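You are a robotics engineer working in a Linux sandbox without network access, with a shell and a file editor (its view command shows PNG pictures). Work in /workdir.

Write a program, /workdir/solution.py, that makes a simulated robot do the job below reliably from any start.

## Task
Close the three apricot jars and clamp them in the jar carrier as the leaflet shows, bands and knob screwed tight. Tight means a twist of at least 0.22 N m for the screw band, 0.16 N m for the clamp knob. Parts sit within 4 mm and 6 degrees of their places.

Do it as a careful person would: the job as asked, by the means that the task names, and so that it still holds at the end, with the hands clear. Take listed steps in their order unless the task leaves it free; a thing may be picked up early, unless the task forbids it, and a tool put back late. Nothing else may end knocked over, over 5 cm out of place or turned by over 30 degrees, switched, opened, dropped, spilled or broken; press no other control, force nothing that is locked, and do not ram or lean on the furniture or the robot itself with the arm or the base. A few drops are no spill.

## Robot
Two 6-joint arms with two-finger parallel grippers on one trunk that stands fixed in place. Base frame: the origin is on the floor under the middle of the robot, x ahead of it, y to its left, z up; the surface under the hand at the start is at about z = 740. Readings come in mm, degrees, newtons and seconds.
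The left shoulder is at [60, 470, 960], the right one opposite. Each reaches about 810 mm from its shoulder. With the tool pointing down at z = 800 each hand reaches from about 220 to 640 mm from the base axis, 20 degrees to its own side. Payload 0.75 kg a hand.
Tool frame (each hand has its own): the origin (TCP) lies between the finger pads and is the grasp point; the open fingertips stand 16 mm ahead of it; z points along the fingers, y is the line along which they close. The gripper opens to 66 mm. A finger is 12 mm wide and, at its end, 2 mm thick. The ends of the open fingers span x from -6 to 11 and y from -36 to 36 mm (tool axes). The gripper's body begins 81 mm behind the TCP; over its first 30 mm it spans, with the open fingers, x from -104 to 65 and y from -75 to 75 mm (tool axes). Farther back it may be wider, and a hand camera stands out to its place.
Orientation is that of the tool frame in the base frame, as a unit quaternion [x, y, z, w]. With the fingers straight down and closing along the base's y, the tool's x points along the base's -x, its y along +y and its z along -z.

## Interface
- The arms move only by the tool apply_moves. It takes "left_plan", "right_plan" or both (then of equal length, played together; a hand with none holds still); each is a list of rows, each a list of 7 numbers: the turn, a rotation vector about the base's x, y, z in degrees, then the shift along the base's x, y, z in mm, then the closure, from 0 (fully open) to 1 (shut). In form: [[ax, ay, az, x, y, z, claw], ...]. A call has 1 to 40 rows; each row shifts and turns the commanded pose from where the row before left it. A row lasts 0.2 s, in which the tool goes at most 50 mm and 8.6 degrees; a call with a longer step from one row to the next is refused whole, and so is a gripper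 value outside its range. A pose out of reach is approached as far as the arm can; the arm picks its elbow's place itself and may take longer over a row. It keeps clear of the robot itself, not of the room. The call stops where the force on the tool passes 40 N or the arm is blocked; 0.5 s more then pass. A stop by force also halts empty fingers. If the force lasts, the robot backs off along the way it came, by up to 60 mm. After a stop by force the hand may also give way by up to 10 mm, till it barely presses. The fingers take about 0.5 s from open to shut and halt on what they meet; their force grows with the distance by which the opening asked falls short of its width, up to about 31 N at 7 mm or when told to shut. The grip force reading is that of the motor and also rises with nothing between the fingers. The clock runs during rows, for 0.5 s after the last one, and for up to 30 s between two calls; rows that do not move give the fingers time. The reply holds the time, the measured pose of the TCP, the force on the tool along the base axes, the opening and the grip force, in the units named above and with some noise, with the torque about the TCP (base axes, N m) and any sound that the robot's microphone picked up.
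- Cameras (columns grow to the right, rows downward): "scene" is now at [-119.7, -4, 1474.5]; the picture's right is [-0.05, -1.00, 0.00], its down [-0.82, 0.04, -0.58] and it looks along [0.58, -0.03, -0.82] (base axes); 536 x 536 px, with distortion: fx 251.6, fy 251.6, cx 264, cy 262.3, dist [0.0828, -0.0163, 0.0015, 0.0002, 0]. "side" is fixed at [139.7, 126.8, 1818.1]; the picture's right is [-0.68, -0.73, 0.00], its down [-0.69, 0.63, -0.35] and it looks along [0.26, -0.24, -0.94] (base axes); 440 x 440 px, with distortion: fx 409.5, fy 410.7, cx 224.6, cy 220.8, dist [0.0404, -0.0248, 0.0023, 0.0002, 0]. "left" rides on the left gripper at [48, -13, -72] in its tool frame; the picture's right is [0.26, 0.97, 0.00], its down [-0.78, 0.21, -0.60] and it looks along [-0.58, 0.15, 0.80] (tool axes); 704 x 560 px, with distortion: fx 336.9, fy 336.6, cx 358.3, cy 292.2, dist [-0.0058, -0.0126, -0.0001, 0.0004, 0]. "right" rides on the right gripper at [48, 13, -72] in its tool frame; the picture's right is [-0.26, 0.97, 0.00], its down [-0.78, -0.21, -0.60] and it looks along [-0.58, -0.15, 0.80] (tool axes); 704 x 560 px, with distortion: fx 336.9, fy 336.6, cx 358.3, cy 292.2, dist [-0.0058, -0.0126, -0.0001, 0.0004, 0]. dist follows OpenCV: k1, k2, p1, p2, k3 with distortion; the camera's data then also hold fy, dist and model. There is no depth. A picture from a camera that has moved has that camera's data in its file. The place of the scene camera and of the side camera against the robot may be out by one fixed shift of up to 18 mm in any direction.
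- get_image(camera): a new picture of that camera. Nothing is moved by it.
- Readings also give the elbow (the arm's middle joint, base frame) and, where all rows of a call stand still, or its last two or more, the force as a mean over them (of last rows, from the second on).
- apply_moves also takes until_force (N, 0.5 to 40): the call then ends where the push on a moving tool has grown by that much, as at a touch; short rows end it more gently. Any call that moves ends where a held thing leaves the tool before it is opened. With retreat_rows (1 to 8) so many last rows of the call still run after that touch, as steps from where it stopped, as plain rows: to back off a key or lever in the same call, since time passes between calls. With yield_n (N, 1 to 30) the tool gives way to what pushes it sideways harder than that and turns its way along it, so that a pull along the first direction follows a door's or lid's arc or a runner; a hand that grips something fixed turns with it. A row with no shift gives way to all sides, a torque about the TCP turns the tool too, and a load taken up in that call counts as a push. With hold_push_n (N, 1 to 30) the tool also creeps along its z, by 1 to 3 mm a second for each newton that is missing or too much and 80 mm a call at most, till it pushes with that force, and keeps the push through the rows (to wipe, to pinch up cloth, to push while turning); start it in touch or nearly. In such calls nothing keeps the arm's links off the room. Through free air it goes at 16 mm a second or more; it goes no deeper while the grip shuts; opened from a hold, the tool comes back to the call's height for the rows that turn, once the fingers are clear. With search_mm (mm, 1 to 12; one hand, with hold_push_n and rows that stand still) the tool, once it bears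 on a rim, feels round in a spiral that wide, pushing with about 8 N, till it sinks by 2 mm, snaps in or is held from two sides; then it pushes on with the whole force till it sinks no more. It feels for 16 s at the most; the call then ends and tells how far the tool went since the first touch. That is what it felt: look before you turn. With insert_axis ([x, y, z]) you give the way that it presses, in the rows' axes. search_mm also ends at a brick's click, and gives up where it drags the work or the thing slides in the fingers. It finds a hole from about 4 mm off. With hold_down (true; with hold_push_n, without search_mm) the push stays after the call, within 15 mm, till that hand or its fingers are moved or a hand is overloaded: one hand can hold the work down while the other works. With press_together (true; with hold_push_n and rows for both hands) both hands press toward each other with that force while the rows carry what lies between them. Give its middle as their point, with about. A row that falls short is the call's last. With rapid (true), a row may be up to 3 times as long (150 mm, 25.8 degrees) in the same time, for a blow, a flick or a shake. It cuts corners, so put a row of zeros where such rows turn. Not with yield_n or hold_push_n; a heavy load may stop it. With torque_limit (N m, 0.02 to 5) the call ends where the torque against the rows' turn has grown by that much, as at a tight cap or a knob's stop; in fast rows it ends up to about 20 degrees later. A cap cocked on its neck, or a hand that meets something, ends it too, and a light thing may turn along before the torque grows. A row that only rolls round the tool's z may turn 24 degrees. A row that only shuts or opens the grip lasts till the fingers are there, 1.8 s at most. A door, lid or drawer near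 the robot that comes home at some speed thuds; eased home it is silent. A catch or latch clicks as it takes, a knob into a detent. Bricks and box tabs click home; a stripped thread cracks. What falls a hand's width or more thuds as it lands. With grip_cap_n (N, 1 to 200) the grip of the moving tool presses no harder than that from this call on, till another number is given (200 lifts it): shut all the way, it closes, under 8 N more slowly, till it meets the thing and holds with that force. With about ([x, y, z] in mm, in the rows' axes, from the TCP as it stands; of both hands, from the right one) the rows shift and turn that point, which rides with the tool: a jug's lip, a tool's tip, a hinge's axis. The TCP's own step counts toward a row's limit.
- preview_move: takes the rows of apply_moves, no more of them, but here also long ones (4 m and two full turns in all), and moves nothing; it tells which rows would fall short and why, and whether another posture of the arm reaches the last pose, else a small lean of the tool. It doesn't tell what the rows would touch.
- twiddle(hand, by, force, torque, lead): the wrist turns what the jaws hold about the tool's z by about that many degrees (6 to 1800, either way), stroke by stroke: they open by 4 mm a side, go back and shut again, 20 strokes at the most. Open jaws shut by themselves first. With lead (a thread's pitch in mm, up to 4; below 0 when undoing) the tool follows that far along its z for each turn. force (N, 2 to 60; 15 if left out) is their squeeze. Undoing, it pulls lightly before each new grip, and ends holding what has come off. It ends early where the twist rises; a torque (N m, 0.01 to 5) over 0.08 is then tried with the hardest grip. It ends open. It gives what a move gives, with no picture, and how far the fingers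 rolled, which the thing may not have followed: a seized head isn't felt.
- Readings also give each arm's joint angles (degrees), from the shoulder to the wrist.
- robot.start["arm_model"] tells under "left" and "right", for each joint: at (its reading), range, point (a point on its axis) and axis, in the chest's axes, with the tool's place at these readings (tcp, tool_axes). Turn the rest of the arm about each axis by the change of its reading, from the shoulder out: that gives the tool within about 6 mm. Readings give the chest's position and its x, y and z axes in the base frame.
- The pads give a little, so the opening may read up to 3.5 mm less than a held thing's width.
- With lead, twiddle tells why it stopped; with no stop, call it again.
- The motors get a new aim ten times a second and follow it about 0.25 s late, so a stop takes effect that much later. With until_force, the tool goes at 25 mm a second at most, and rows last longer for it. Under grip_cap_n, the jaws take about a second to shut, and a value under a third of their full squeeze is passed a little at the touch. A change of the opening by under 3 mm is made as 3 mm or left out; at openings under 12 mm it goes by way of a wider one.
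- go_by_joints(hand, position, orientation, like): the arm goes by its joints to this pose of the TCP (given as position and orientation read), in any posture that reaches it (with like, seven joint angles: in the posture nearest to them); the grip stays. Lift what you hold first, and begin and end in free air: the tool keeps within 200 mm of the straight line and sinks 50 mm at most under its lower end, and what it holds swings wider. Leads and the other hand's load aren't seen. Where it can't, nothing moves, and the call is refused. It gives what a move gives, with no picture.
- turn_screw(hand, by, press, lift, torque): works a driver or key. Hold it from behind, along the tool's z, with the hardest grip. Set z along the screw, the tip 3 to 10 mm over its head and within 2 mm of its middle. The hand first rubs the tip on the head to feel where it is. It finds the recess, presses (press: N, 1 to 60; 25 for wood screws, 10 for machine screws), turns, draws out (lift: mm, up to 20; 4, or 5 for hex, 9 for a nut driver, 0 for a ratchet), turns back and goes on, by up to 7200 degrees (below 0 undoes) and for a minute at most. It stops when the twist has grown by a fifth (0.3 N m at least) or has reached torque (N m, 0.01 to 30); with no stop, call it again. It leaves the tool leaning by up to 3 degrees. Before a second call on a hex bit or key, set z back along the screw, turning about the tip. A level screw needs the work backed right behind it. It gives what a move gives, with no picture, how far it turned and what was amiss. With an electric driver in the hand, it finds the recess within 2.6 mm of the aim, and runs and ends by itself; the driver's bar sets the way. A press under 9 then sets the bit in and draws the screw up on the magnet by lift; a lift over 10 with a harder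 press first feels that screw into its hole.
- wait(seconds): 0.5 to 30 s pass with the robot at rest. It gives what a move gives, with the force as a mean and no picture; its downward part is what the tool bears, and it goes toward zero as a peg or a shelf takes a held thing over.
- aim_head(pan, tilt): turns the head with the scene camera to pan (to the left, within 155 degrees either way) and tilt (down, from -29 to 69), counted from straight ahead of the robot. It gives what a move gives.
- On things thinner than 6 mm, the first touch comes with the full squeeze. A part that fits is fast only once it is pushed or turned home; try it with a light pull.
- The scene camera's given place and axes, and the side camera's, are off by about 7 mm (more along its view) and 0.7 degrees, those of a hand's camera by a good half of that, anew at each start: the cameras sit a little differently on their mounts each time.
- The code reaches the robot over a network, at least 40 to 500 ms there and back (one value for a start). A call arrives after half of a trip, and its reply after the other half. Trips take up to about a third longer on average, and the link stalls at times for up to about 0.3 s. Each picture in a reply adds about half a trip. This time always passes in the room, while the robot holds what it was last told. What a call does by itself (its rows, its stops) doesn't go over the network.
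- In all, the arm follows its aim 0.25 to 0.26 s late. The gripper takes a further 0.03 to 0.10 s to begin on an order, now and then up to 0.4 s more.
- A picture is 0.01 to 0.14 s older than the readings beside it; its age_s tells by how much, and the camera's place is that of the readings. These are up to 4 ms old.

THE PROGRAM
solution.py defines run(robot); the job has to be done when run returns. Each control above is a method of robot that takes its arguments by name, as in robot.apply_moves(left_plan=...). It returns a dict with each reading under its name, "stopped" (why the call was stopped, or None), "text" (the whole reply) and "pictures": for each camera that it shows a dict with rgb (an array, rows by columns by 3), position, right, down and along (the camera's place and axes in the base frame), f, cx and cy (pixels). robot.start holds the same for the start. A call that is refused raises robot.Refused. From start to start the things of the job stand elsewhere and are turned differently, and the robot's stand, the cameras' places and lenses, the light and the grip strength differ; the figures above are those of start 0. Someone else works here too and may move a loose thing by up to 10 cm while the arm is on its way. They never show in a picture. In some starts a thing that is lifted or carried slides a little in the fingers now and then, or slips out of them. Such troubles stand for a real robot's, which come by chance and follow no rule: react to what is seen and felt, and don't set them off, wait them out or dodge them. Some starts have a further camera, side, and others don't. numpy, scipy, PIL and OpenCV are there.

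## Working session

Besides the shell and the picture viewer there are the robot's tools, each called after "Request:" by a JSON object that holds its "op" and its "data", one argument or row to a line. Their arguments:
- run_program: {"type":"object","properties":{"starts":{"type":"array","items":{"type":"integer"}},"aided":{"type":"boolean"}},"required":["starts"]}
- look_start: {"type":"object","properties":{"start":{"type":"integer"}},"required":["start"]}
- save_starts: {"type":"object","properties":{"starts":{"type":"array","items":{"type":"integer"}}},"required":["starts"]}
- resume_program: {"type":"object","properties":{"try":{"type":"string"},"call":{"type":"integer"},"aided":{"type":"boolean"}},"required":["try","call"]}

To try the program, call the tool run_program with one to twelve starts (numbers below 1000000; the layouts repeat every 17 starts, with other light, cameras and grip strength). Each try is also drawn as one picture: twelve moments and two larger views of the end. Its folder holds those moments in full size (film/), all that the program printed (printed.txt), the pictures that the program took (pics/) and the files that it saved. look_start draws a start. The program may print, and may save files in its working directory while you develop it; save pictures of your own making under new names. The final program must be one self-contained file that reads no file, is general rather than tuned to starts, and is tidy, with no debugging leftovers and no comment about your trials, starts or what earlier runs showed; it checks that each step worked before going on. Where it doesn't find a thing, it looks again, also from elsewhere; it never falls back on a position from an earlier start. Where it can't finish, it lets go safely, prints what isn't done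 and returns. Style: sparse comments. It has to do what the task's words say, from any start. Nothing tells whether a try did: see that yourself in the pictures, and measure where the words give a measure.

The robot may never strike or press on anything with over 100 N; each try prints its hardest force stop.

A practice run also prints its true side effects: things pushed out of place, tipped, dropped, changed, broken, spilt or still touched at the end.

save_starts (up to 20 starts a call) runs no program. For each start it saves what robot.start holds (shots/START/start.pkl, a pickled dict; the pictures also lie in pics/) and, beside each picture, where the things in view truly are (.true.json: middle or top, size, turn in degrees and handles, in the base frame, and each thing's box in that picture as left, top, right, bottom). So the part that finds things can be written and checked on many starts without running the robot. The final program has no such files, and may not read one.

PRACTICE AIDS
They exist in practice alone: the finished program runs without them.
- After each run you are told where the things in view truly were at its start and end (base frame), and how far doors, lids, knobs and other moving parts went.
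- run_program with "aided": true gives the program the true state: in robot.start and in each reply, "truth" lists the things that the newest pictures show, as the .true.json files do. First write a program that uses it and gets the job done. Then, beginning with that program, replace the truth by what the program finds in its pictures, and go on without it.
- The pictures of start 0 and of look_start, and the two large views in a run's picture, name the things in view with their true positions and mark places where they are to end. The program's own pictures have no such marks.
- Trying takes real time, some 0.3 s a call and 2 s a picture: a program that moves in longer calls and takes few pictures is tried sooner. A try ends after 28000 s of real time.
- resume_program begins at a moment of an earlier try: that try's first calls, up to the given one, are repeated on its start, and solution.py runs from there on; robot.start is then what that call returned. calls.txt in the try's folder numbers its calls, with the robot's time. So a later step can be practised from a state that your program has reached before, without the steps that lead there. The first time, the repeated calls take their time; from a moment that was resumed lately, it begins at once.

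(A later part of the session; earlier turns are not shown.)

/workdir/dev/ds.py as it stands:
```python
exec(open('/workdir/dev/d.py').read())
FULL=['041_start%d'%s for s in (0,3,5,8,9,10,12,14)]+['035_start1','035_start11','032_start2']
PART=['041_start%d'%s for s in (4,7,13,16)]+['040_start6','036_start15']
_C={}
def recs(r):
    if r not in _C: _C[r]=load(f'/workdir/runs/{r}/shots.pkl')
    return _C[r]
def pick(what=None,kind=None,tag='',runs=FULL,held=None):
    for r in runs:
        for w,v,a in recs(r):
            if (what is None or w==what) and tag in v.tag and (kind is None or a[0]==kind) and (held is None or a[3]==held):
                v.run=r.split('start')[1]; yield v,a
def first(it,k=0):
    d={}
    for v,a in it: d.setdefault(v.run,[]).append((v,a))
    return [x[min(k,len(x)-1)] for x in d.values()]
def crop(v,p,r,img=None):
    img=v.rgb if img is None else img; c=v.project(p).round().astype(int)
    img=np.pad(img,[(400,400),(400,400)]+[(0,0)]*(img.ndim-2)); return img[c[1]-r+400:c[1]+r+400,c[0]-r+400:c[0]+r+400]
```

Request:
{"op": "run_program", "data": {
  "starts": [80,81,82,83,84,85,86,87,88,89,90,91]
}}

```text
start 80: the program ran to its end; ended at 1409 s after 883 calls; force stops 0; side effects: none; picture: runs/056_start80/film.png
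truly, at the start (base frame, mm): jar carrier middle [454.0, -11.0, 806.0], turned -87.0 degrees; apricot jar middle [409.0, 164.0, 785.0], turned 122.0 degrees; sealing lid middle [425.0, -349.0, 746.0], turned 48.0 degrees; apricot jar middle [399.0, 316.0, 785.0], turned -79.0 degrees; sealing lid middle [512.0, -163.0, 746.0], turned 47.0 degrees; apricot jar middle [469.0, 400.0, 785.0], turned 171.0 degrees; sealing lid middle [364.0, -169.0, 746.0], turned -64.0 degrees; clamp star middle [581.0, 237.0, 748.0], turned 103.0 degrees; screw band middle [671.0, -348.0, 750.0], turned -25.0 degrees; screw band middle [469.0, -248.0, 750.0], turned -111.0 degrees; screw band middle [582.0, -321.0, 750.0], turned 153.0 degrees; clamp knob middle [587.0, -238.0, 754.0], turned -166.0 degrees
truly, at the end (base frame, mm): jar carrier middle [305.0, 3.0, 806.0], turned -89.0 degrees; apricot jar middle [281.0, -42.0, 793.0], turned 43.0 degrees; sealing lid middle [358.0, 3.0, 838.0], turned 39.0 degrees; apricot jar middle [358.0, 4.0, 793.0], turned -47.0 degrees; sealing lid middle [281.0, -41.0, 838.0], turned 73.0 degrees; apricot jar middle [279.0, 48.0, 793.0], turned 122.0 degrees; sealing lid middle [280.0, 48.0, 838.0], turned 9.0 degrees; clamp star middle [581.0, 237.0, 748.0], turned 103.0 degrees; screw band middle [279.0, 48.0, 844.0], turned 86.0 degrees; screw band middle [369.0, 81.0, 755.0], turned 89.0 degrees; screw band middle [358.0, 4.0, 844.0], turned 139.0 degrees; clamp knob middle [587.0, -238.0, 754.0], turned -166.0 degrees
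setting on band 1: the band does not sit in its place
setting on band 1: the right hand does not get to its place
setting on band 1: the fingers missed the lid
setting on band 3: no band was found
setting on band 3: no band was found
setting on band 3: no band was found
setting on band 3: no band was found
setting on band 3: no band was found
setting on band 3: no band was found
Not done: setting on band 3, tightening band 1, tightening band 2, tightening band 3, setting on the star, setting on the knob, tightening the knob

start 81: the program ran to its end; ended at 2042 s after 1201 calls; force stops 0; side effects: none; picture: runs/056_start81/film.png
truly, at the start (base frame, mm): jar carrier middle [574.0, 80.0, 806.0], turned -78.0 degrees; apricot jar middle [375.0, 134.0, 785.0], turned 30.0 degrees; sealing lid middle [426.0, 236.0, 746.0], turned -154.0 degrees; apricot jar middle [260.0, 304.0, 785.0], turned -6.0 degrees; sealing lid middle [652.0, -87.0, 746.0], turned -68.0 degrees; apricot jar middle [535.0, 578.0, 785.0], turned -50.0 degrees; sealing lid middle [690.0, -174.0, 746.0], turned 169.0 degrees; clamp star middle [647.0, 342.0, 748.0], turned -5.0 degrees; screw band middle [314.0, -294.0, 750.0], turned 20.0 degrees; screw band middle [546.0, -218.0, 750.0], turned -178.0 degrees; screw band middle [407.0, -92.0, 750.0], turned 99.0 degrees; clamp knob middle [536.0, -354.0, 754.0], turned -89.0 degrees
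truly, at the end (base frame, mm): jar carrier middle [296.0, -1.0, 806.0], turned -84.0 degrees; apricot jar middle [265.0, 40.0, 793.0], turned 25.0 degrees; sealing lid middle [348.0, 4.0, 838.0], turned -112.0 degrees; apricot jar middle [348.0, 4.0, 793.0], turned 42.0 degrees; sealing lid middle [276.0, -48.0, 838.0], turned -34.0 degrees; apricot jar middle [276.0, -48.0, 793.0], turned -177.0 degrees; sealing lid middle [265.0, 39.0, 838.0], turned -96.0 degrees; clamp star middle [312.0, 0.0, 856.0], turned -84.0 degrees; screw band middle [348.0, 4.0, 838.0], turned 173.0 degrees; screw band middle [276.0, -48.0, 838.0], turned 33.0 degrees; screw band middle [265.0, 40.0, 838.0], turned 49.0 degrees; clamp knob middle [296.0, -1.0, 879.0], turned -29.0 degrees
setting up the carrier: the left arm does not reach [ 225.  519. 1070.]
setting on the star: the left arm was stopped in row 6 (left hand): the held thing left the tool
setting on the star: the left arm was stopped in row 6 (left hand): the held thing left the tool
tightening the knob: the right hand does not get to its place
The jars are closed and clamped.

start 82: the program ran to its end; ended at 2080 s after 1247 calls; force stops 6, the hardest at 44 N; side effects: none; picture: runs/056_start82/film.png
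truly, at the start (base frame, mm): jar carrier middle [559.0, -11.0, 806.0], turned -103.0 degrees; apricot jar middle [391.0, -85.0, 785.0], turned -47.0 degrees; sealing lid middle [499.0, -173.0, 746.0], turned 112.0 degrees; apricot jar middle [589.0, 389.0, 785.0], turned -162.0 degrees; sealing lid middle [544.0, -261.0, 746.0], turned -89.0 degrees; apricot jar middle [320.0, 151.0, 785.0], turned 135.0 degrees; sealing lid middle [544.0, -496.0, 746.0], turned 141.0 degrees; clamp star middle [529.0, 229.0, 748.0], turned -107.0 degrees; screw band middle [692.0, -323.0, 750.0], turned -67.0 degrees; screw band middle [394.0, -326.0, 750.0], turned -10.0 degrees; screw band middle [673.0, -201.0, 750.0], turned 99.0 degrees; clamp knob middle [575.0, -200.0, 754.0], turned 83.0 degrees
truly, at the end (base frame, mm): jar carrier middle [300.0, 0.0, 806.0], turned -79.0 degrees; apricot jar middle [266.0, 41.0, 793.0], turned 34.0 degrees; sealing lid middle [351.0, 10.0, 838.0], turned 88.0 degrees; apricot jar middle [283.0, -48.0, 793.0], turned 97.0 degrees; sealing lid middle [283.0, -47.0, 838.0], turned -42.0 degrees; apricot jar middle [350.0, 10.0, 793.0], turned -166.0 degrees; sealing lid middle [266.0, 41.0, 838.0], turned -83.0 degrees; clamp star middle [316.0, 3.0, 856.0], turned -79.0 degrees; screw band middle [266.0, 41.0, 838.0], turned -131.0 degrees; screw band middle [350.0, 10.0, 838.0], turned 152.0 degrees; screw band middle [283.0, -48.0, 838.0], turned -37.0 degrees; clamp knob middle [300.0, 0.0, 884.0], turned -52.0 degrees
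tightening the knob: the left arm was stopped in row 3 (left hand): the force on the tool passed its limit at 44 N (the readings are from after the stop)
tightening the knob: the right arm was stopped in row 3 (right hand): the force on the tool passed its limit at 43 N (the readings are from after the stop)
tightening the knob: the left arm was stopped in row 3 (left hand): the force on the tool passed its limit at 40 N (the readings are from after the stop)
tightening the knob: the left arm was stopped in row 3 (left hand): the force on the tool passed its limit at 40 N (the readings are from after the stop)
tightening the knob: the right arm was stopped in row 3 (right hand): the force on the tool passed its limit at 40 N (the readings are from after the stop)
tightening the knob: the left arm was stopped in row 3 (left hand): the force on the tool passed its limit at 40 N (the readings are from after the stop)
Not done: tightening the knob

start 83: the program ran to its end; ended at 1882 s after 1086 calls; force stops 0; side effects: none; picture: runs/056_start83/film.png
truly, at the start (base frame, mm): jar carrier middle [523.0, 38.0, 806.0], turned -96.0 degrees; apricot jar middle [356.0, 238.0, 785.0], turned -41.0 degrees; sealing lid middle [585.0, -249.0, 746.0], turned 97.0 degrees; apricot jar middle [403.0, 387.0, 785.0], turned -146.0 degrees; sealing lid middle [345.0, 34.0, 746.0], turned 98.0 degrees; apricot jar middle [392.0, 502.0, 785.0], turned 45.0 degrees; sealing lid middle [584.0, -349.0, 746.0], turned -75.0 degrees; clamp star middle [560.0, 291.0, 748.0], turned -88.0 degrees; screw band middle [598.0, -149.0, 750.0], turned 10.0 degrees; screw band middle [425.0, -180.0, 750.0], turned 156.0 degrees; screw band middle [368.0,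 -346.0, 750.0], turned -63.0 degrees; clamp knob middle [675.0, -104.0, 754.0], turned 118.0 degrees
truly, at the end (base frame, mm): jar carrier middle [302.0, -6.0, 806.0], turned -87.0 degrees; apricot jar middle [278.0, -52.0, 793.0], turned -121.0 degrees; sealing lid middle [279.0, -51.0, 838.0], turned 137.0 degrees; apricot jar middle [274.0, 36.0, 793.0], turned -38.0 degrees; sealing lid middle [355.0, -4.0, 838.0], turned 158.0 degrees; apricot jar middle [354.0, -4.0, 793.0], turned 43.0 degrees; sealing lid middle [274.0, 37.0, 838.0], turned 30.0 degrees; clamp star middle [318.0, -6.0, 856.0], turned -87.0 degrees; screw band middle [278.0, -52.0, 838.0], turned -134.0 degrees; screw band middle [274.0, 36.0, 838.0], turned 60.0 degrees; screw band middle [354.0, -4.0, 838.0], turned 82.0 degrees; clamp knob middle [302.0, -6.0, 879.0], turned 163.0 degrees
setting on jar 2: the left arm was stopped in row 7 (left hand): the held thing left the tool
The jars are closed and clamped.

start 84: the program ran to its end; ended at 1260 s after 825 calls; force stops 0; side effects: none; picture: runs/056_start84/film.png
truly, at the start (base frame, mm): jar carrier middle [392.0, 41.0, 806.0], turned 31.0 degrees; apricot jar middle [648.0, 174.0, 785.0], turned 48.0 degrees; sealing lid middle [647.0, -217.0, 746.0], turned 65.0 degrees; apricot jar middle [470.0, 274.0, 785.0], turned 1.0 degrees; sealing lid middle [647.0, -336.0, 746.0], turned -169.0 degrees; apricot jar middle [265.0, 211.0, 785.0], turned 169.0 degrees; sealing lid middle [346.0, -147.0, 746.0], turned 161.0 degrees; clamp star middle [563.0, 442.0, 748.0], turned 31.0 degrees; screw band middle [324.0, -276.0, 750.0], turned -166.0 degrees; screw band middle [414.0, -274.0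, 750.0], turned -62.0 degrees; screw band middle [602.0, -103.0, 750.0], turned 162.0 degrees; clamp knob middle [550.0, 21.0, 754.0], turned -1.0 degrees
truly, at the end (base frame, mm): jar carrier middle [299.0, 3.0, 806.0], turned 31.0 degrees; apricot jar middle [273.0, -41.0, 793.0], turned -45.0 degrees; sealing lid middle [274.0, -42.0, 838.0], turned 103.0 degrees; apricot jar middle [272.0, 47.0, 793.0], turned -34.0 degrees; sealing lid middle [271.0, 47.0, 838.0], turned -61.0 degrees; apricot jar middle [351.0, 3.0, 793.0], turned -140.0 degrees; sealing lid middle [350.0, 3.0, 838.0], turned 114.0 degrees; clamp star middle [563.0, 442.0, 748.0], turned 31.0 degrees; screw band middle [313.0, -1.0, 791.0], turned 87.0 degrees; screw band middle [351.0, 3.0, 844.0], turned -91.0 degrees; screw band middle [272.0, 47.0, 844.0], turned -112.0 degrees; clamp knob middle [550.0, 21.0, 754.0], turned -1.0 degrees
setting on band 1: the band does not sit in its place
setting on band 3: no band was found
setting on band 3: no band was found
setting on band 3: no band was found
setting on band 3: no band was found
setting on band 3: no band was found
setting on band 3: no band was found
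Not done: setting on band 3, tightening band 1, tightening band 2, tightening band 3, setting on the star, setting on the knob, tightening the knob

start 85: the program ran to its end; ended at 1872 s after 1100 calls; force stops 0; side effects: none; picture: runs/056_start85/film.png
truly, at the start (base frame, mm): jar carrier middle [488.0, -92.0, 806.0], turned -84.0 degrees; apricot jar middle [564.0, -260.0, 785.0], turned -97.0 degrees; sealing lid middle [640.0, -57.0, 746.0], turned -25.0 degrees; apricot jar middle [448.0, 80.0, 785.0], turned -76.0 degrees; sealing lid middle [265.0, -424.0, 746.0], turned -162.0 degrees; apricot jar middle [380.0, 371.0, 785.0], turned 120.0 degrees; sealing lid middle [738.0, -308.0, 746.0], turned 24.0 degrees; clamp star middle [528.0, 243.0, 748.0], turned 94.0 degrees; screw band middle [475.0, -589.0, 750.0], turned -55.0 degrees; screw band middle [331.0, -330.0, 750.0], turned 1.0 degrees; screw band middle [544.0, -344.0, 750.0], turned -71.0 degrees; clamp knob middle [454.0, -345.0, 754.0], turned -42.0 degrees
truly, at the end (base frame, mm): jar carrier middle [298.0, -3.0, 806.0], turned -85.0 degrees; apricot jar middle [267.0, 38.0, 793.0], turned 8.0 degrees; sealing lid middle [278.0, -50.0, 838.0], turned 4.0 degrees; apricot jar middle [277.0, -50.0, 793.0], turned -144.0 degrees; sealing lid middle [350.0, 2.0, 838.0], turned -169.0 degrees; apricot jar middle [349.0, 2.0, 793.0], turned 142.0 degrees; sealing lid middle [268.0, 37.0, 838.0], turned 139.0 degrees; clamp star middle [288.0, 9.0, 856.0], turned 36.0 degrees; screw band middle [267.0, 38.0, 838.0], turned -107.0 degrees; screw band middle [349.0, 2.0, 838.0], turned 155.0 degrees; screw band middle [277.0, -50.0, 838.0], turned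 160.0 degrees; clamp knob middle [298.0, -3.0, 879.0], turned 14.0 degrees
setting on lid 2: the lid is not where it was
The jars are closed and clamped.

start 86: the program ran to its end; ended at 1909 s after 1017 calls; force stops 0; side effects: none; picture: runs/056_start86/film.png
truly, at the start (base frame, mm): jar carrier middle [381.0, 81.0, 806.0], turned 179.0 degrees; apricot jar middle [601.0, 226.0, 785.0], turned 12.0 degrees; sealing lid middle [315.0, -170.0, 746.0], turned -38.0 degrees; apricot jar middle [589.0, 130.0, 785.0], turned 116.0 degrees; sealing lid middle [436.0, -132.0, 746.0], turned 67.0 degrees; apricot jar middle [313.0, 347.0, 785.0], turned -158.0 degrees; sealing lid middle [455.0, -387.0, 746.0], turned -39.0 degrees; clamp star middle [546.0, 546.0, 748.0], turned -45.0 degrees; screw band middle [564.0, 42.0, 750.0], turned 89.0 degrees; screw band middle [582.0, -99.0, 750.0], turned 81.0 degrees; screw band middle [555.0, -250.0, 750.0], turned 28.0 degrees; clamp knob middle [689.0, 196.0, 754.0], turned 178.0 degrees
truly, at the end (base frame, mm): jar carrier middle [304.0, 5.0, 806.0], turned 153.0 degrees; apricot jar middle [275.0, 47.0, 793.0], turned -20.0 degrees; sealing lid middle [356.0, 8.0, 838.0], turned -85.0 degrees; apricot jar middle [281.0, -42.0, 793.0], turned 33.0 degrees; sealing lid middle [282.0, -43.0, 838.0], turned 85.0 degrees; apricot jar middle [356.0, 8.0, 793.0], turned -131.0 degrees; sealing lid middle [274.0, 47.0, 838.0], turned 72.0 degrees; clamp star middle [320.0, 6.0, 856.0], turned -87.0 degrees; screw band middle [281.0, -42.0, 838.0], turned 176.0 degrees; screw band middle [275.0, 47.0, 838.0], turned -31.0 degrees; screw band middle [356.0, 8.0, 838.0], turned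 170.0 degrees; clamp knob middle [304.0, 5.0, 879.0], turned 155.0 degrees
The jars are closed and clamped.

start 87: the program ran to its end; ended at 2016 s after 1134 calls; force stops 0; side effects: none; picture: runs/056_start87/film.png
truly, at the start (base frame, mm): jar carrier middle [322.0, -7.0, 806.0], turned -107.0 degrees; apricot jar middle [558.0, 253.0, 785.0], turned -51.0 degrees; sealing lid middle [456.0, -439.0, 746.0], turned 53.0 degrees; apricot jar middle [416.0, 313.0, 785.0], turned -140.0 degrees; sealing lid middle [655.0, -175.0, 746.0], turned -157.0 degrees; apricot jar middle [520.0, 368.0, 785.0], turned -161.0 degrees; sealing lid middle [302.0, -317.0, 746.0], turned -44.0 degrees; clamp star middle [592.0, 21.0, 748.0], turned 115.0 degrees; screw band middle [539.0, -178.0, 750.0], turned 121.0 degrees; screw band middle [724.0, -322.0, 750.0], turned 127.0 degrees; screw band middle [457.0, -276.0, 750.0], turned -89.0 degrees; clamp knob middle [661.0, -418.0, 754.0], turned -81.0 degrees
truly, at the end (base frame, mm): jar carrier middle [298.0, -3.0, 806.0], turned -85.0 degrees; apricot jar middle [277.0, -50.0, 793.0], turned -139.0 degrees; sealing lid middle [267.0, 40.0, 838.0], turned 170.0 degrees; apricot jar middle [350.0, 1.0, 793.0], turned -110.0 degrees; sealing lid middle [278.0, -49.0, 838.0], turned -123.0 degrees; apricot jar middle [267.0, 39.0, 793.0], turned 156.0 degrees; sealing lid middle [350.0, 2.0, 838.0], turned -71.0 degrees; clamp star middle [288.0, 10.0, 856.0], turned 36.0 degrees; screw band middle [267.0, 39.0, 838.0], turned 17.0 degrees; screw band middle [277.0, -50.0, 838.0], turned -2.0 degrees; screw band middle [350.0, 1.0, 838.0], turned 67.0 degrees; clamp knob middle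 [298.0, -3.0, 879.0], turned -11.0 degrees
setting on jar 3: the left arm was stopped in row 5 (left hand): the held thing left the tool
tightening band 3: the left hand does not get to its place
The jars are closed and clamped.

start 88: the program ran to its end; ended at 2004 s after 1109 calls; force stops 0; side effects: none; picture: runs/056_start88/film.png
truly, at the start (base frame, mm): jar carrier middle [569.0, -83.0, 806.0], turned -79.0 degrees; apricot jar middle [475.0, 392.0, 785.0], turned -178.0 degrees; sealing lid middle [412.0, -369.0, 746.0], turned -148.0 degrees; apricot jar middle [459.0, 229.0, 785.0], turned -84.0 degrees; sealing lid middle [311.0, -141.0, 746.0], turned 60.0 degrees; apricot jar middle [295.0, -38.0, 785.0], turned -41.0 degrees; sealing lid middle [569.0, -285.0, 746.0], turned 6.0 degrees; clamp star middle [610.0, 176.0, 748.0], turned -87.0 degrees; screw band middle [683.0, -356.0, 750.0], turned 54.0 degrees; screw band middle [398.0, -6.0, 750.0], turned 162.0 degrees; screw band middle [595.0, -430.0, 750.0], turned -95.0 degrees; clamp knob middle [560.0, -224.0, 754.0], turned 177.0 degrees
truly, at the end (base frame, mm): jar carrier middle [304.0, 2.0, 806.0], turned -90.0 degrees; apricot jar middle [356.0, 1.0, 793.0], turned -165.0 degrees; sealing lid middle [356.0, 0.0, 838.0], turned -164.0 degrees; apricot jar middle [278.0, -43.0, 793.0], turned -173.0 degrees; sealing lid middle [279.0, 46.0, 838.0], turned 111.0 degrees; apricot jar middle [278.0, 46.0, 793.0], turned 17.0 degrees; sealing lid middle [277.0, -43.0, 838.0], turned 46.0 degrees; clamp star middle [610.0, 176.0, 748.0], turned -87.0 degrees; screw band middle [278.0, -43.0, 844.0], turned 104.0 degrees; screw band middle [356.0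, 1.0, 838.0], turned -77.0 degrees; screw band middle [278.0, 46.0, 838.0], turned -175.0 degrees; clamp knob middle [629.0, -241.0, 754.0], turned 179.0 degrees
setting up the carrier: the knob is not where it was
tightening band 3: the band is not in its place
tightening band 3: the band is not in its place
tightening band 3: the band is not in its place
tightening band 3: the band is not in its place
tightening band 3: the band is not in its place
tightening band 3: the band is not in its place
Not done: tightening band 3, setting on the star, setting on the knob, tightening the knob

start 89: the program ran to its end; ended at 2067 s after 1132 calls; force stops 0; side effects: none; picture: runs/056_start89/film.png
truly, at the start (base frame, mm): jar carrier middle [517.0, -49.0, 806.0], turned -90.0 degrees; apricot jar middle [354.0, 79.0, 785.0], turned 174.0 degrees; sealing lid middle [539.0, -216.0, 746.0], turned -152.0 degrees; apricot jar middle [397.0, 437.0, 785.0], turned -177.0 degrees; sealing lid middle [266.0, -298.0, 746.0], turned -37.0 degrees; apricot jar middle [389.0, 290.0, 785.0], turned 22.0 degrees; sealing lid middle [628.0, -343.0, 746.0], turned 10.0 degrees; clamp star middle [602.0, 182.0, 748.0], turned -118.0 degrees; screw band middle [363.0, -265.0, 750.0], turned 88.0 degrees; screw band middle [334.0, -4.0, 750.0], turned -178.0 degrees; screw band middle [443.0, -279.0, 750.0], turned -67.0 degrees; clamp knob middle [552.0, -417.0, 754.0], turned -14.0 degrees
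truly, at the end (base frame, mm): jar carrier middle [301.0, -1.0, 806.0], turned -86.0 degrees; apricot jar middle [278.0, -46.0, 793.0], turned 111.0 degrees; sealing lid middle [272.0, 43.0, 838.0], turned -54.0 degrees; apricot jar middle [353.0, 4.0, 793.0], turned -168.0 degrees; sealing lid middle [353.0, 4.0, 838.0], turned -75.0 degrees; apricot jar middle [272.0, 43.0, 793.0], turned -4.0 degrees; sealing lid middle [278.0, -46.0, 838.0], turned 61.0 degrees; clamp star middle [293.0, -14.0, 856.0], turned 154.0 degrees; screw band middle [272.0, 43.0, 838.0], turned -20.0 degrees; screw band middle [353.0, 4.0, 838.0], turned -55.0 degrees; screw band middle [278.0, -46.0, 838.0], turned 128.0 degrees; clamp knob middle [301.0, -1.0, 879.0], turned 58.0 degrees
setting on jar 3: the jar is not where it was
tightening the knob: the right hand does not get to its place
The jars are closed and clamped.

start 90: the program ran to its end; ended at 1758 s after 984 calls; force stops 0; side effects: none; picture: runs/056_start90/film.png
truly, at the start (base frame, mm): jar carrier middle [577.0, 112.0, 806.0], turned 66.0 degrees; apricot jar middle [337.0, 467.0, 785.0], turned -132.0 degrees; sealing lid middle [450.0, -72.0, 746.0], turned -22.0 degrees; apricot jar middle [367.0, 336.0, 785.0], turned 13.0 degrees; sealing lid middle [393.0, 185.0, 746.0], turned 74.0 degrees; apricot jar middle [283.0, 122.0, 785.0], turned 30.0 degrees; sealing lid middle [515.0, -341.0, 746.0], turned -110.0 degrees; clamp star middle [607.0, 500.0, 748.0], turned -122.0 degrees; screw band middle [609.0, -270.0, 750.0], turned 3.0 degrees; screw band middle [437.0, -222.0, 750.0], turned 125.0 degrees; screw band middle [287.0, -252.0, 750.0], turned -164.0 degrees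; clamp knob middle [608.0, -58.0, 754.0], turned -127.0 degrees
truly, at the end (base frame, mm): jar carrier middle [297.0, -6.0, 806.0], turned 35.0 degrees; apricot jar middle [347.0, -2.0, 793.0], turned -127.0 degrees; sealing lid middle [275.0, -51.0, 838.0], turned -1.0 degrees; apricot jar middle [267.0, 36.0, 793.0], turned -20.0 degrees; sealing lid middle [347.0, -1.0, 838.0], turned 121.0 degrees; apricot jar middle [275.0, -52.0, 793.0], turned -18.0 degrees; sealing lid middle [267.0, 36.0, 838.0], turned -2.0 degrees; clamp star middle [290.0, -21.0, 856.0], turned 155.0 degrees; screw band middle [275.0, -52.0, 838.0], turned -132.0 degrees; screw band middle [267.0, 36.0, 838.0], turned 19.0 degrees; screw band middle [347.0, -2.0, 838.0], turned -29.0 degrees; clamp knob middle [297.0, -6.0, 879.0], turned -92.0 degrees
setting on jar 3: the left arm was stopped in row 6 (left hand): the held thing left the tool
The jars are closed and clamped.

start 91: the program ran to its end; ended at 2094 s after 1025 calls; force stops 0; side effects: none; picture: runs/056_start91/film.png
truly, at the start (base frame, mm): jar carrier middle [561.0, 22.0, 806.0], turned 5.0 degrees; apricot jar middle [366.0, -20.0, 785.0], turned 44.0 degrees; sealing lid middle [458.0, -175.0, 746.0], turned -53.0 degrees; apricot jar middle [322.0, 296.0, 785.0], turned -109.0 degrees; sealing lid middle [601.0, -405.0, 746.0], turned 178.0 degrees; apricot jar middle [323.0, 117.0, 785.0], turned 144.0 degrees; sealing lid middle [500.0, -384.0, 746.0], turned -14.0 degrees; clamp star middle [563.0, 255.0, 748.0], turned 174.0 degrees; screw band middle [455.0, -299.0, 750.0], turned 158.0 degrees; screw band middle [574.0, -334.0, 750.0], turned -1.0 degrees; screw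 band middle [697.0, -123.0, 750.0], turned -162.0 degrees; clamp knob middle [548.0, -189.0, 754.0], turned 81.0 degrees
truly, at the end (base frame, mm): jar carrier middle [295.0, 0.0, 806.0], turned 35.0 degrees; apricot jar middle [347.0, 4.0, 793.0], turned -7.0 degrees; sealing lid middle [265.0, 43.0, 838.0], turned 35.0 degrees; apricot jar middle [264.0, 42.0, 793.0], turned -129.0 degrees; sealing lid middle [274.0, -47.0, 838.0], turned -94.0 degrees; apricot jar middle [274.0, -47.0, 793.0], turned 83.0 degrees; sealing lid middle [348.0, 4.0, 838.0], turned -21.0 degrees; clamp star middle [288.0, -15.0, 856.0], turned 155.0 degrees; screw band middle [347.0, 4.0, 838.0], turned -58.0 degrees; screw band middle [264.0, 42.0, 838.0], turned -74.0 degrees; screw band middle [274.0, -47.0, 838.0], turned 51.0 degrees; clamp knob middle [295.0, 0.0, 879.0], turned 134.0 degrees
setting on jar 2: the jar is not where it was
The jars are closed and clamped.
```

```bash
cd /workdir; ls runs/056_start80; grep -n "" runs/056_start80/out.txt | sed -n '1,400p' | awk '/setting on band 1/{f=1} f' | head -70 | cut -c1-200
```

```text
calls.txt
film
film.png
out.txt
pics
printed.txt
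sends.pkl
shots.pkl
solution.py
state_179.pkl
state_222.pkl
state_261.pkl
state_296.pkl
state_331.pkl
state_367.pkl
state_402.pkl
state_480.pkl
state_553.pkl
state_610.pkl
state_646.pkl
state_67.pkl
state_710.pkl
state_744.pkl
state_778.pkl
state_812.pkl
state_846.pkl
state_880.pkl
77:627 #115 setting on band 1 call 402
78:632 #116 c fit/find_in_carrier/inspect [-0.3 -0.2  0.6 -0.   0.2  0.1] 96
79:632 #116 m lid fit/inspect [ 1.3  0.1 -0.   0.2  0.4 -0. ] [100. 100.]
80:632 #116 sits lid [ 1.3  0.1 -0.   0.2  0.4 -0. ] 
81:640 #118 m band fit/pick/grab [ 0.1 -0.2 -0.  -0.  -0.  -0. ] [ 99.2 100. ]
82:648 #119 m band pick [ 0.1 -0.1  0.7 -0.  -0.   0. ] [100. 100.]
83:652 #120 c fit/put_on/offer [-0.2 -0.1  0.6 -0.1  0.  -0.1] 93
84:653 #121 m band offer [-0.1  0.   0.1  0.   0.   0. ] [100. 100.]
85:655 #122 m band offer [-0.1  0.   0.2  0.1  0.3 -0. ] [100. 100.]
86:675 #122 unsettled r set_on [-0.2 -0.1  2.2  0.2 -0.1  0.1] sag [-0.   0.2 -0.4 -0.  -0.1  0. ]
87:685 #123 m band put_on/set_on [ 0.1 -0.  -0.1 -0.1  0.1 -0. ] [100. 100.]
88:693 #124 c fit/find_in_carrier/inspect [ 0.2 -0.2  0.5 -0.  -0.1  0.2] 93
89:693 #124 NONE band fit/find_in_carrier/inspect [51.2  0. ]
90:693 #124 sits band None BAD
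91:693 #124 TROUBLE setting on band 1: the band does not sit in its place
92:740 #138 found [304.3   0.1] 1 [[77.5 77.4 76.7]]
93:740 #138 stock s(596,236) k(581,-241) b(665,-352) b(577,-325)
94:740 #138 setting on band 1 call 480
95:755 #139 c fit/find_in_carrier/inspect [-0.7  0.   0.3 -0.  -0.2  0.2] 91
96:755 #139 m lid fit/inspect [-0.   1.2  2.2  0.3 -0.4  0. ] [91. 35.]
97:755 #139 sits lid [-0.   1.2  2.2  0.3 -0.4  0. ] 
98:763 #141 m band fit/pick/grab [ 0.1 -0.1 -0.2 -0.  -0.  -0. ] [100. 100.]
99:774 #142 m band pick [ 0.2 -0.2  1.  -0.2  0.1 -0. ] [100. 100.]
100:779 #143 c fit/put_on/offer [-0.2  0.1  0.5 -0.1  0.2 -0.1] 93
101:781 #144 m band offer [-0.1  0.1  0.1  0.2  0.1 -0. ] [100. 100.]
102:783 #145 m band offer [ 0.  -0.   0.   0.  -0.1 -0. ] [ 99.1 100. ]
103:787 #145 TROUBLE setting on band 1: the right hand does not get to its place
104:794 #146 m band let_go/put_aside [-0.  -0.1  0.5 -0.3  0.1  0. ] [100. 100.]
105:797 #147 m band put_aside/touch_down [ 0.1  0.1 -0.1  0.1 -0.1 -0. ] [100. 100.]
106:857 #161 found [303.9   0.9] 1 [[74.8 74.3 74.2]]
107:857 #161 stock s(595,235) k(580,-241) b(436,-147) b(665,-353)
108:857 #161 setting on band 1 call 553
109:870 #162 c fit/find_in_carrier/inspect [-0.5 -0.6  0.7 -0.   0.2  0.2] 94
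110:870 #162 m lid fit/inspect [-1.   1.7  4.2  0.5 -0.6  0. ] [93.6 37.7]
111:870 #162 sits lid [-1.   1.7  4.2  0.5 -0.6  0. ] BAD
112:897 #162 unsettled r seize [-0.8 -1.  -1.3 -0.1  0.  -0.2] sag [-0.2  0.2  0.3 -0.2 -0.2  0.1]
113:902 #162 TROUBLE setting on band 1: the fingers missed the lid
114:952 #176 found [304.7  -0.4] 1 [[79.6 79.2 78.8]]
115:952 #176 stock k(582,-241) s(595,236) b(665,-352) b(436,-146)
116:952 #176 setting on band 1 call 610
117:966 #177 c fit/find_in_carrier/inspect [-1.1  0.8  0.2 -0.1 -0.2  0. ] 91
118:966 #177 m lid fit/inspect [-0.1 -0.  -0.2 -0.1  0.6  0. ] [100. 100.]
119:966 #177 sits lid [-0.1 -0.  -0.2 -0.1  0.6  0. ] 
120:974 #179 m band fit/pick/grab [ 0.5 -0.1 -0.  -0.  -0.  -0. ] [ 99.2 100. ]
121:983 #180 m band pick [-0.1 -0.3  0.4  0.1 -0.1  0. ] [100. 100.]
122:987 #181 c fit/put_on/offer [-0.  -0.2  0.4 -0.1  0.  -0. ] 88
123:988 #182 m band offer [-0.  0.  0.  0.  0.  0.] [100. 100.]
124:990 #183 m band offer [-0.2  0.   0.2  0.1  0.4 -0. ] [100. 100.]
125:1006 #184 m band put_on/set_on [-0.1 -0.  -0.1 -0.1  0.   0. ] [100. 100.]
126:1013 #185 c fit/find_in_carrier/inspect [ 0.2 -0.2  0.6  0.  -0.1  0.1] 89
127:1013 #185 m band fit/inspect [ 0.7  0.7 -0.2 -0.1  0.  -0. ] [ 94.5 100. ]
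128:1013 #185 sits band [ 0.7  0.7  5.8 -0.1  0.  -0. ] 
129:1013 #185 setting on band 2 call 646
130:1022 #187 m band shift/pick/grab [-0.1 -0.2  0.2 -0.   0.  -0. ] [100. 100.]
131:1035 #188 m band pick [-0.5 -0.3  0.   0.   0.1  0. ] [100. 100.]
132:1038 #189 m band fetch/shift/put_aside [ 0. -0. -0. -0. -0.  0.] [100. 100.]
133:1041 #190 m band put_aside/touch_down [ 0. -0. -0. -0.  0.  0.] [100. 100.]
134:1064 #191 c fit/find_in_carrier/inspect [ 0.1  0.3  0.5  0.  -0.1  0.1] 78
135:1064 #191 m lid fit/inspect [ 1.2  1.  -1.2 -0.5 -0.2 -0. ] [ 98.4 100. ]
136:1064 #191 sits lid [ 1.2  1.  -1.2 -0.5 -0.2 -0. ] 
137:1074 #193 m band fit/pick/grab [ 0.   0.4  0.   0.   0.  -0. ] [100. 100.]
138:1087 #194 m band pick [-0.1 -0.4  1.  -0.  -0.   0. ] [100. 100.]
139:1093 #195 c fit/put_on/offer [ 0.1  0.1  0.6 -0.1 -0.2 -0.1] 80
140:1094 #196 m band offer [-0.1 -0.2  0.3 -0.1  0.5 -0. ] [ 98.2 100. ]
141:1096 #197 m band offer [ 0.1 -0.1  0.1 -0.4 -0.3  0. ] [ 96.5 100. ]
142:1110 #198 m band put_on/set_on [ 0.  -0.   0.1 -0.2  0.   0. ] [ 99.1 100. ]
143:1118 #199 c fit/find_in_carrier/inspect [ 0.1 -0.2  0.5  0.  -0.  -0.1] 81
144:1118 #199 m band fit/inspect [ 0.8  0.9  0.   0.1  0.3 -0. ] [100. 100.]
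145:1118 #199 sits band [ 0.8  0.9  6.   0.1  0.3 -0. ] 
146:1118 #199 setting on band 3 call 710
```

```bash
cd /workdir; awk '/setting on band 1/{f=1} f' runs/056_start84/out.txt | head -50 | cut -c1-200; echo ------; awk '/tightening band 2/{f=1} f' runs/056_start88/out.txt | head -50 | cut -c1-200
```

```text
721 #130 setting on band 1 call 473
726 #131 c fit/find_in_carrier/inspect [-0.5 -0.1 -0.1  0.1 -0.1  0.1] 96
726 #131 m lid fit/inspect [ 0.8  1.4 -0.7  0.4  0.4 -0. ] [100. 100.]
726 #131 sits lid [ 0.8  1.4 -0.7  0.4  0.4 -0. ] 
734 #133 m band fit/pick/grab [-0.2 -0.5 -0.6  0.   0.  -0. ] [100. 100.]
742 #134 m band pick [ 0.2 -0.4  0.8 -0.1  0.3 -0. ] [100. 100.]
745 #135 c fit/put_on/offer [-0.   0.   0.1  0.2  0.1  0. ] 94
747 #136 m band offer [-0.   0.1  0.   0.2 -0.1  0. ] [100. 100.]
748 #137 m band offer [-0.1 -0.   0.1  0.1  0.2 -0. ] [100. 100.]
766 #138 m band put_on/set_on [-0.4 -0.1  0.2 -0.7  2.3  0. ] [100. 100.]
774 #139 c fit/find_in_carrier/inspect [0.1 0.1 0.1 0.1 0.2 0. ] 80
774 #139 NONE band fit/find_in_carrier/inspect [42.8  0. ]
774 #139 sits band None BAD
774 #139 TROUBLE setting on band 1: the band does not sit in its place
819 #153 found [304.1   1.6] 1 [[78.  77.2 76.9]]
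819 #153 stock b(604,-104) k(552,20) s(577,424) b(418,-275)
819 #153 setting on band 1 call 544
832 #154 c fit/find_in_carrier/inspect [ 0.6  0.3  0.   0.   0.2 -0.6] 81
832 #154 m lid fit/inspect [-0.3  0.8 -0.9  0.2  1.  -0. ] [100. 100.]
832 #154 sits lid [-0.3  0.8 -0.9  0.2  1.  -0. ] 
840 #156 m band fit/pick/grab [-0.  -0.4 -0.7  0.   0.  -0. ] [100. 100.]
851 #157 m band pick [ 0.  -0.4 -0.   0.   0.4 -0. ] [100. 100.]
854 #158 c fit/put_on/offer [-0.1 -0.   0.2  0.   0.2  0. ] 84
856 #159 m band offer [ 0.  -0.   0.  -0.1 -0.   0. ] [ 98.1 100. ]
858 #160 m band offer [-0.1  0.   0.1  0.1  0.2  0. ] [100. 100.]
870 #161 m band put_on/set_on [ 0.   0.  -0.  -0.  -0.1  0. ] [100. 100.]
878 #162 c fit/find_in_carrier/inspect [-0.3 -0.1  0.1  0.   0.2  0. ] 81
878 #162 m band fit/inspect [ 0.  -1.  -0.8 -0.2 -0.1  0. ] [ 92.4 100. ]
878 #162 sits band [ 0.  -1.   5.2 -0.2 -0.1  0. ] 
878 #162 setting on band 2 call 580
886 #164 m band shift/pick/grab [-0.1 -0.6 -1.2  0.   0.  -0. ] [100. 100.]
900 #165 m band pick [-0.1 -0.5 -0.3  0.2  0.2 -0. ] [100. 100.]
903 #166 m band fetch/shift/put_aside [ 0.1 -0.  -0.1 -0.1 -0.1 -0. ] [ 98.6 100. ]
906 #167 m band put_aside/touch_down [-0.2 -0.   0.1 -0.   0.2  0. ] [100. 100.]
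930 #168 c fit/find_in_carrier/inspect [-0.1 -0.2  0.2  0.1 -0.  -0.1] 67
930 #168 m lid fit/inspect [-1.  -1.1 -1.2 -0.7 -0.4  0. ] [100. 100.]
930 #168 sits lid [-1.  -1.1 -1.2 -0.7 -0.4  0. ] 
939 #170 m band fit/pick/grab [ 0.2 -0.2 -0.9  0.   0.  -0. ] [100. 100.]
950 #171 m band pick [-0.1 -0.4  0.   0.2  0.   0. ] [ 98.4 100. ]
954 #172 c fit/put_on/offer [ 0.5 -0.1  0.5 -0.1  0.2  0. ] 68
955 #173 m band offer [-0.1 -0.1  0.2 -0.   0.4  0. ] [100. 100.]
957 #174 m band offer [ 0.  -0.1  0.  -0.2 -0.1 -0. ] [100. 100.]
979 #175 m band put_on/set_on [-0.   0.1 -0.1  0.1  0.1  0. ] [ 95.7 100. ]
987 #176 c fit/find_in_carrier/inspect [ 0.1 -0.   0.3  0.  -0.   0. ] 67
987 #176 m band fit/inspect [-0.3 -0.5 -0.4  0.1  0.3 -0. ] [100. 100.]
987 #176 sits band [-0.3 -0.5  5.6  0.1  0.3 -0. ] 
987 #176 setting on band 3 call 652
987 #176 TROUBLE setting on band 3: no band was found
1031 #190 found [305.3   2.3] 0 [[76.5 75.9 75.7]]
1031 #190 stock k(553,17) s(578,426)
------
1276 #189 tightening band 2 call 741
1284 #190 c <lambda>/tighten/inspect [ 0.1  0.3  0.3 -0.   0.  -0.2] 87
1308 #191 c tighten/find_in_carrier/inspect [ 0.4 -0.5 -0.9 -0.2 -0.2 -0.1] 77
1308 #191 m band tighten/inspect [ 0.   0.3  1.1 -0.2 -0.2 -0. ] [93.8 59.3]
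1328 #191 stroke 112 0.0
1351 #191 stroke 111 0.07
1366 #191 stroke 112 0.01
1382 #191 stroke 112 0.03
1402 #191 stroke 112 0.05
1424 #191 stroke 7 -0.43 -0.1 0.11 0.23 0.44
1450 #192 c tighten/find_in_carrier/inspect [-0.3  0.1 -0.4 -0.3 -0.2  0.1] 79
1450 #192 m band tighten/inspect [-0.5 -0.9  0.2 -0.6 -0.6  0. ] [99.2 42.4]
1450 #192 sits2 band [-0.5 -0.9  0.2 -0.6 -0.6  0. ] 
1450 #192 tightening band 3 call 822
1455 #193 c <lambda>/tighten/inspect [ 0.4  0.2 -0.6 -0.3 -0.3 -0.1] 89
1482 #194 c tighten/find_in_carrier/inspect [-0.9  0.7  0.2 -0.1 -0.1 -0. ] 81
1482 #194 NONE band tighten/find_in_carrier/inspect [88.9  9.3]
1482 #194 TROUBLE tightening band 3: the band is not in its place
1542 #208 found [305.2   0.6] 0 [[78.8 78.4 78.4]]
1542 #208 stock s(595,171) k(627,-244)
1542 #208 tightening band 3 call 875
1556 #209 c <lambda>/tighten/inspect [-0.2 -0.3 -0.3 -0.3 -0.2 -0.2] 85
1586 #210 c tighten/find_in_carrier/inspect [-0.7  0.9  0.1 -0.2 -0.1 -0.1] 85
1586 #210 NONE band tighten/find_in_carrier/inspect [91.9 10.3]
1586 #210 TROUBLE tightening band 3: the band is not in its place
1646 #224 found [305.1  -0. ] 0 [[76.1 76.  75.9]]
1646 #224 stock k(627,-244) s(596,172)
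1646 #224 tightening band 3 call 930
1661 #225 c <lambda>/tighten/inspect [-0.3  0.4 -0.4 -0.2 -0.3 -0.1] 88
1688 #226 c tighten/find_in_carrier/inspect [-0.5  0.5  0.5 -0.1 -0.1 -0. ] 82
1688 #226 NONE band tighten/find_in_carrier/inspect [90.2  6.6]
1688 #226 TROUBLE tightening band 3: the band is not in its place
1748 #240 found [305.    0.1] 0 [[75.1 74.6 46.5]]
1748 #240 stock s(595,172) k(627,-244)
1748 #240 tightening band 3 call 983
1762 #241 c <lambda>/tighten/inspect [-0.   0.2 -0.7 -0.3 -0.3 -0.1] 89
1786 #242 c tighten/find_in_carrier/inspect [-0.9  0.9  0.3 -0.1 -0.1 -0.1] 79
1786 #242 NONE band tighten/find_in_carrier/inspect [94.8 11.5]
1786 #242 TROUBLE tightening band 3: the band is not in its place
1847 #256 found [305.5   0.5] 0 [[74.2 73.4 73.4]]
1847 #256 stock k(627,-243) s(595,171)
1847 #256 tightening band 3 call 1035
1860 #257 c <lambda>/tighten/inspect [-0.4 -0.3 -0.5 -0.4 -0.2 -0.4] 88
1887 #258 c tighten/find_in_carrier/inspect [-0.7  0.8  0.2 -0.2 -0.1  0. ] 81
1887 #258 NONE band tighten/find_in_carrier/inspect [92.7  9.2]
1887 #258 TROUBLE tightening band 3: the band is not in its place
1948 #272 found [304.9  -0.1] 0 [[78.4 78.1 77. ]]
1948 #272 stock k(627,-244) s(595,171)
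1948 #272 tightening band 3 call 1088
1963 #273 c <lambda>/tighten/inspect [ 0.1  0.4 -0.7 -0.3 -0.3 -0.2] 89
```

```bash
cd /workdir; awk '/setting on the knob/{f=1} f' runs/056_start82/out.txt | head -70 | cut -c1-200; cat dev/mont.py dev/sp.py | head -60
```

```text
1576 #177 setting on the knob call 930
1586 #179 m knob shift/pick/grab [-1.2 -1.3  2.1  0.  -0.  -0.7] [81.8 98.1]
1595 #180 m knob pick [ 0.8 -0.3 -0.2 -0.2 -1.3 -0.3] [ 85.6 100. ]
1597 #181 m knob fetch/shift/put_aside [ 0.2  0.  -0.1  0.1 -0.5 -0. ] [ 83.1 100. ]
1600 #182 m knob put_aside/touch_down [ 0.   0.   0.   0.1 -0.   0.1] [ 81.6 100. ]
1620 #183 c <lambda>/fit/inspect [ 0.6 -0.4 -1.6 -0.1 -0.3 -0.1] 88
1628 #185 m knob fit/pick/grab [-1.  -1.   2.1  0.  -0.   1.4] [100.   91.2]
1637 #186 m knob pick [ 0.1 -0.4 -0.3  0.1 -0.6  0.1] [100. 100.]
1641 #187 c fit/put_on/offer [ 0.2  0.2 -1.5  0.1 -0.3  0.1] 93
1642 #188 m knob offer [-0.   0.3 -0.2  0.5  0.2  0.2] [ 98.5 100. ]
1644 #189 m knob offer [ 0.4  0.3 -0.2  0.4 -0.9 -0.8] [ 96.6 100. ]
1670 #190 m knob put_on/set_on [ 0.8  0.1 -0.2  0.4 -2.2  0.7] [ 79.7 100. ]
1678 #190 stroke 272 0.01
1680 #190 pull 894.6 0.8
1681 #190 pull 894.6 -2.1
1682 #190 pull 894.8 -3.2
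1683 #190 pull 894.5 -6.6
1685 #190 pull 894.5 -7.1
1686 #190 pull 894.6 -5.9
1687 #190 pull 894.7 -9.8
1688 #190 pull 894.6 -9.1
1690 #190 pull 894.8 -13.1
1701 #191 c fit/find_in_carrier/inspect [-5.3 -4.7 -0.6 -0.1  0.2  9.3] 63
1701 #191 m knob fit/inspect [-3.  -1.2 -2.3 -0.6 -0.1 -8. ] [98.7 92.8]
1701 #191 sits knob [-3.  -1.2  4.2 -0.6 -0.1 -8. ] 
1701 #191 tightening the knob call 1005
1710 #193 c station_carrier/turn_carrier/grab [-1.9 -1.3 -0.2 -0.1 -0.  -2.4] 88
1713 #193 force 38 settle/move/_send4/_send2 
1714 #193 force 38 settle/move/_send4/_send2 
1716 #193 force 8 settle/move/_send4/_send2 stopped in row 3 (left hand): the force on the tool passed its limit at 44 N (the readings
1716 #193 TROUBLE tightening the knob: the left arm was stopped in row 3 (left hand): the force on the tool passed its limit at 44 N (the readings are from after the stop)
1763 #207 found [299.7  -1.4] 11 [[73.6 72.5 36.4]]
1763 #207 stock 
1763 #207 tightening the knob call 1050
1780 #209 c station_carrier/turn_carrier/grab [ 0.8  0.  -1.4 -0.  -0.2  0.2] 90
1782 #209 force 30 settle/move/_send4/_send2 
1784 #209 force 34 settle/move/_send4/_send2 
1785 #209 force 7 settle/move/_send4/_send2 stopped in row 3 (right hand): the force on the tool passed its limit at 43 N (the reading
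1785 #209 TROUBLE tightening the knob: the right arm was stopped in row 3 (right hand): the force on the tool passed its limit at 43 N (the readings are from after the stop)
1834 #223 found [298.8   0.8] 11 [[68.7 65.1 50.6]]
1834 #223 stock 
1834 #223 tightening the knob call 1095
1852 #225 c station_carrier/turn_carrier/grab [ 0.6 -1.9 -0.2 -0.2 -0.  -0.1] 92
1854 #225 force 32 seize/move/_send4/_send2 
1855 #225 force 35 settle/move/_send4/_send2 
1856 #225 force 39 settle/move/_send4/_send2 
1858 #225 force 4 settle/move/_send4/_send2 stopped in row 3 (left hand): the force on the tool passed its limit at 40 N (the readings
1858 #225 TROUBLE tightening the knob: the left arm was stopped in row 3 (left hand): the force on the tool passed its limit at 40 N (the readings are from after the stop)
1907 #239 found [299.8   0.7] 11 [[66.9 53.8 44.8]]
1907 #239 stock 
1907 #239 tightening the knob call 1141
1925 #241 c station_carrier/turn_carrier/grab [-0.3 -2.  -0.2 -0.2 -0.  -0. ] 91
1928 #241 force 32 settle/move/_send4/_send2 
1929 #241 force 35 settle/move/_send4/_send2 
1930 #241 force 5 settle/move/_send4/_send2 stopped in row 3 (left hand): the force on the tool passed its limit at 40 N (the readings
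1930 #241 TROUBLE tightening the knob: the left arm was stopped in row 3 (left hand): the force on the tool passed its limit at 40 N (the readings are from after the stop)
1979 #255 found [299.9  -1.4] 11 [[70.1 69.8 36.9]]
1979 #255 stock 
1979 #255 tightening the knob call 1187
1994 #257 c station_carrier/turn_carrier/grab [ 0.8 -0.2 -1.3 -0.  -0.3  0.2] 87
1998 #257 force 34 settle/move/_send4/_send2 
2000 #257 force 38 settle/move/_send4/_send2 
2001 #257 force 8 settle/move/_send4/_send2 stopped in row 3 (right hand): the force on the tool passed its limit at 40 N (the reading
2001 #257 TROUBLE tightening the knob: the right arm was stopped in row 3 (right hand): the force on the tool passed its limit at 40 N (the readings are from after the stop)
2051 #271 found [299.6   0.2] 11 [[70.  52.4 43.4]]
2051 #271 stock 
2051 #271 tightening the knob call 1233
2069 #273 c station_carrier/turn_carrier/grab [ 0.3 -1.5  0.1 -0.2  0.  -0.1] 92
2071 #273 force 34 settle/move/_send4/_send2 
2073 #273 force 4 settle/move/_send4/_send2 stopped in row 3 (left hand): the force on the tool passed its limit at 40 N (the readings
import sys,cv2,numpy as np,glob,os
# mont.py out cols scale [-r] files...
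out,cols,sc=sys.argv[1],int(sys.argv[2]),float(sys.argv[3]); fs=sys.argv[4:]
rot='-r' in fs; fs=[f for f in fs if f!='-r']
ims=[]
for f in fs:
    im=cv2.imread(f)
    if rot: im=im[::-1,::-1].copy()
    im=cv2.resize(im,None,fx=sc,fy=sc,interpolation=cv2.INTER_CUBIC if sc>1 else cv2.INTER_AREA)
    cv2.putText(im,os.path.basename(f)[:-4],(4,16),0,0.5,(0,255,255),1); ims.append(im)
H=max(i.shape[0] for i in ims);W=max(i.shape[1] for i in ims)
rows=(len(ims)+cols-1)//cols
o=np.zeros((rows*H,cols*W,3),np.uint8)
for k,i in enumerate(ims): o[k//cols*H:k//cols*H+i.shape[0],k%cols*W:k%cols*W+i.shape[1]]=i
cv2.imwrite(out,o)
exec(open('/workdir/dev/ds.py').read())
def truth_things(vs):
    T=[]
    for v in vs:
        for t,raw in zip(as_things(v.truth),[x for x in v.truth if x['name'].split()[-1] in SHAPES]):
            if raw['tilt']>45 and t.kind=='jar': t=Thing('fallen '+t.kind,upright([*raw['centre'][:2],raw['foot_top_z'][0]],raw['yaw']))
            T=[o for o in T if gap(o.frame,t.frame)>20]+[t]
    return T
_fi=finds_in
def finds_in(v,k):
    r=list(_fi(v,k)); FOUND.extend(r); return r
R=[]
for r in (sys.argv[1:] or FULL+PART):
    A=[(v,a) for v,a in pick('spot',None,'survey',[r])]
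    N=12 if r<'042' else 14
    for i in range(0,min(len(A),4*N if 'start7' in r else 2*N),N):
        vs=[v for v,a in A[i:i+N]]; known=[Thing(*h) for h in A[i][1][0]]; t0=time.time()
        T=[t for t in truth_things(vs) if t.kind!='carrier' and t.frame[2,3]<745]; FOUND=[]; F=spot(vs,known); o=[]; spot.found=[(sum(m2**3 for m2,x2 in FOUND if x2.kind==x.kind and gap(x2.frame,x.frame)<18),x,m) for m,x in FOUND]
        best=lambda t:max(m for m,x,v in spot.found if x is t)
        for t in T:
            c=[f for f in F if f.kind==t.kind and gap(f.frame,t.frame)<25]
            n=sum(x.kind==t.kind and gap(x.frame,t.frame)<25 for m,x,v in spot.found)
            rival=max([m for m,x,v in spot.found if x.kind!=t.kind and overlap(x,t)]+[0])
            if not c: o.append('MISS %s %s'%(t.kind,t.frame[:2,3].round()))
            else:
                R.append((t.kind,best(c[0]),n,gap(c[0].frame,t.frame),rival))
                if rival>best(c[0])*.6: o.append('close %s %.2f %.2f'%(t.kind,best(c[0]),rival))
        for f in F:
            if not any(f.kind==t.kind and gap(f.frame,t.frame)<25 for t in T): o.append('EXTRA %s %s %.2f'%(f.kind,f.frame[:2,3].round(),best(f)))
        print(r[9:],i,len(T),*o,end=' | ',flush=True)
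        for v in vs: v.__dict__.pop('rgb')
np.set_printoptions(precision=2)
for k in LOOKS:
    A=np.array([x[1:] for x in R if x[0]==k])
    if len(A): print(k,len(A),'match,n,gap,rival',*np.quantile(A,[0,.1,.5,1],0).T)
```

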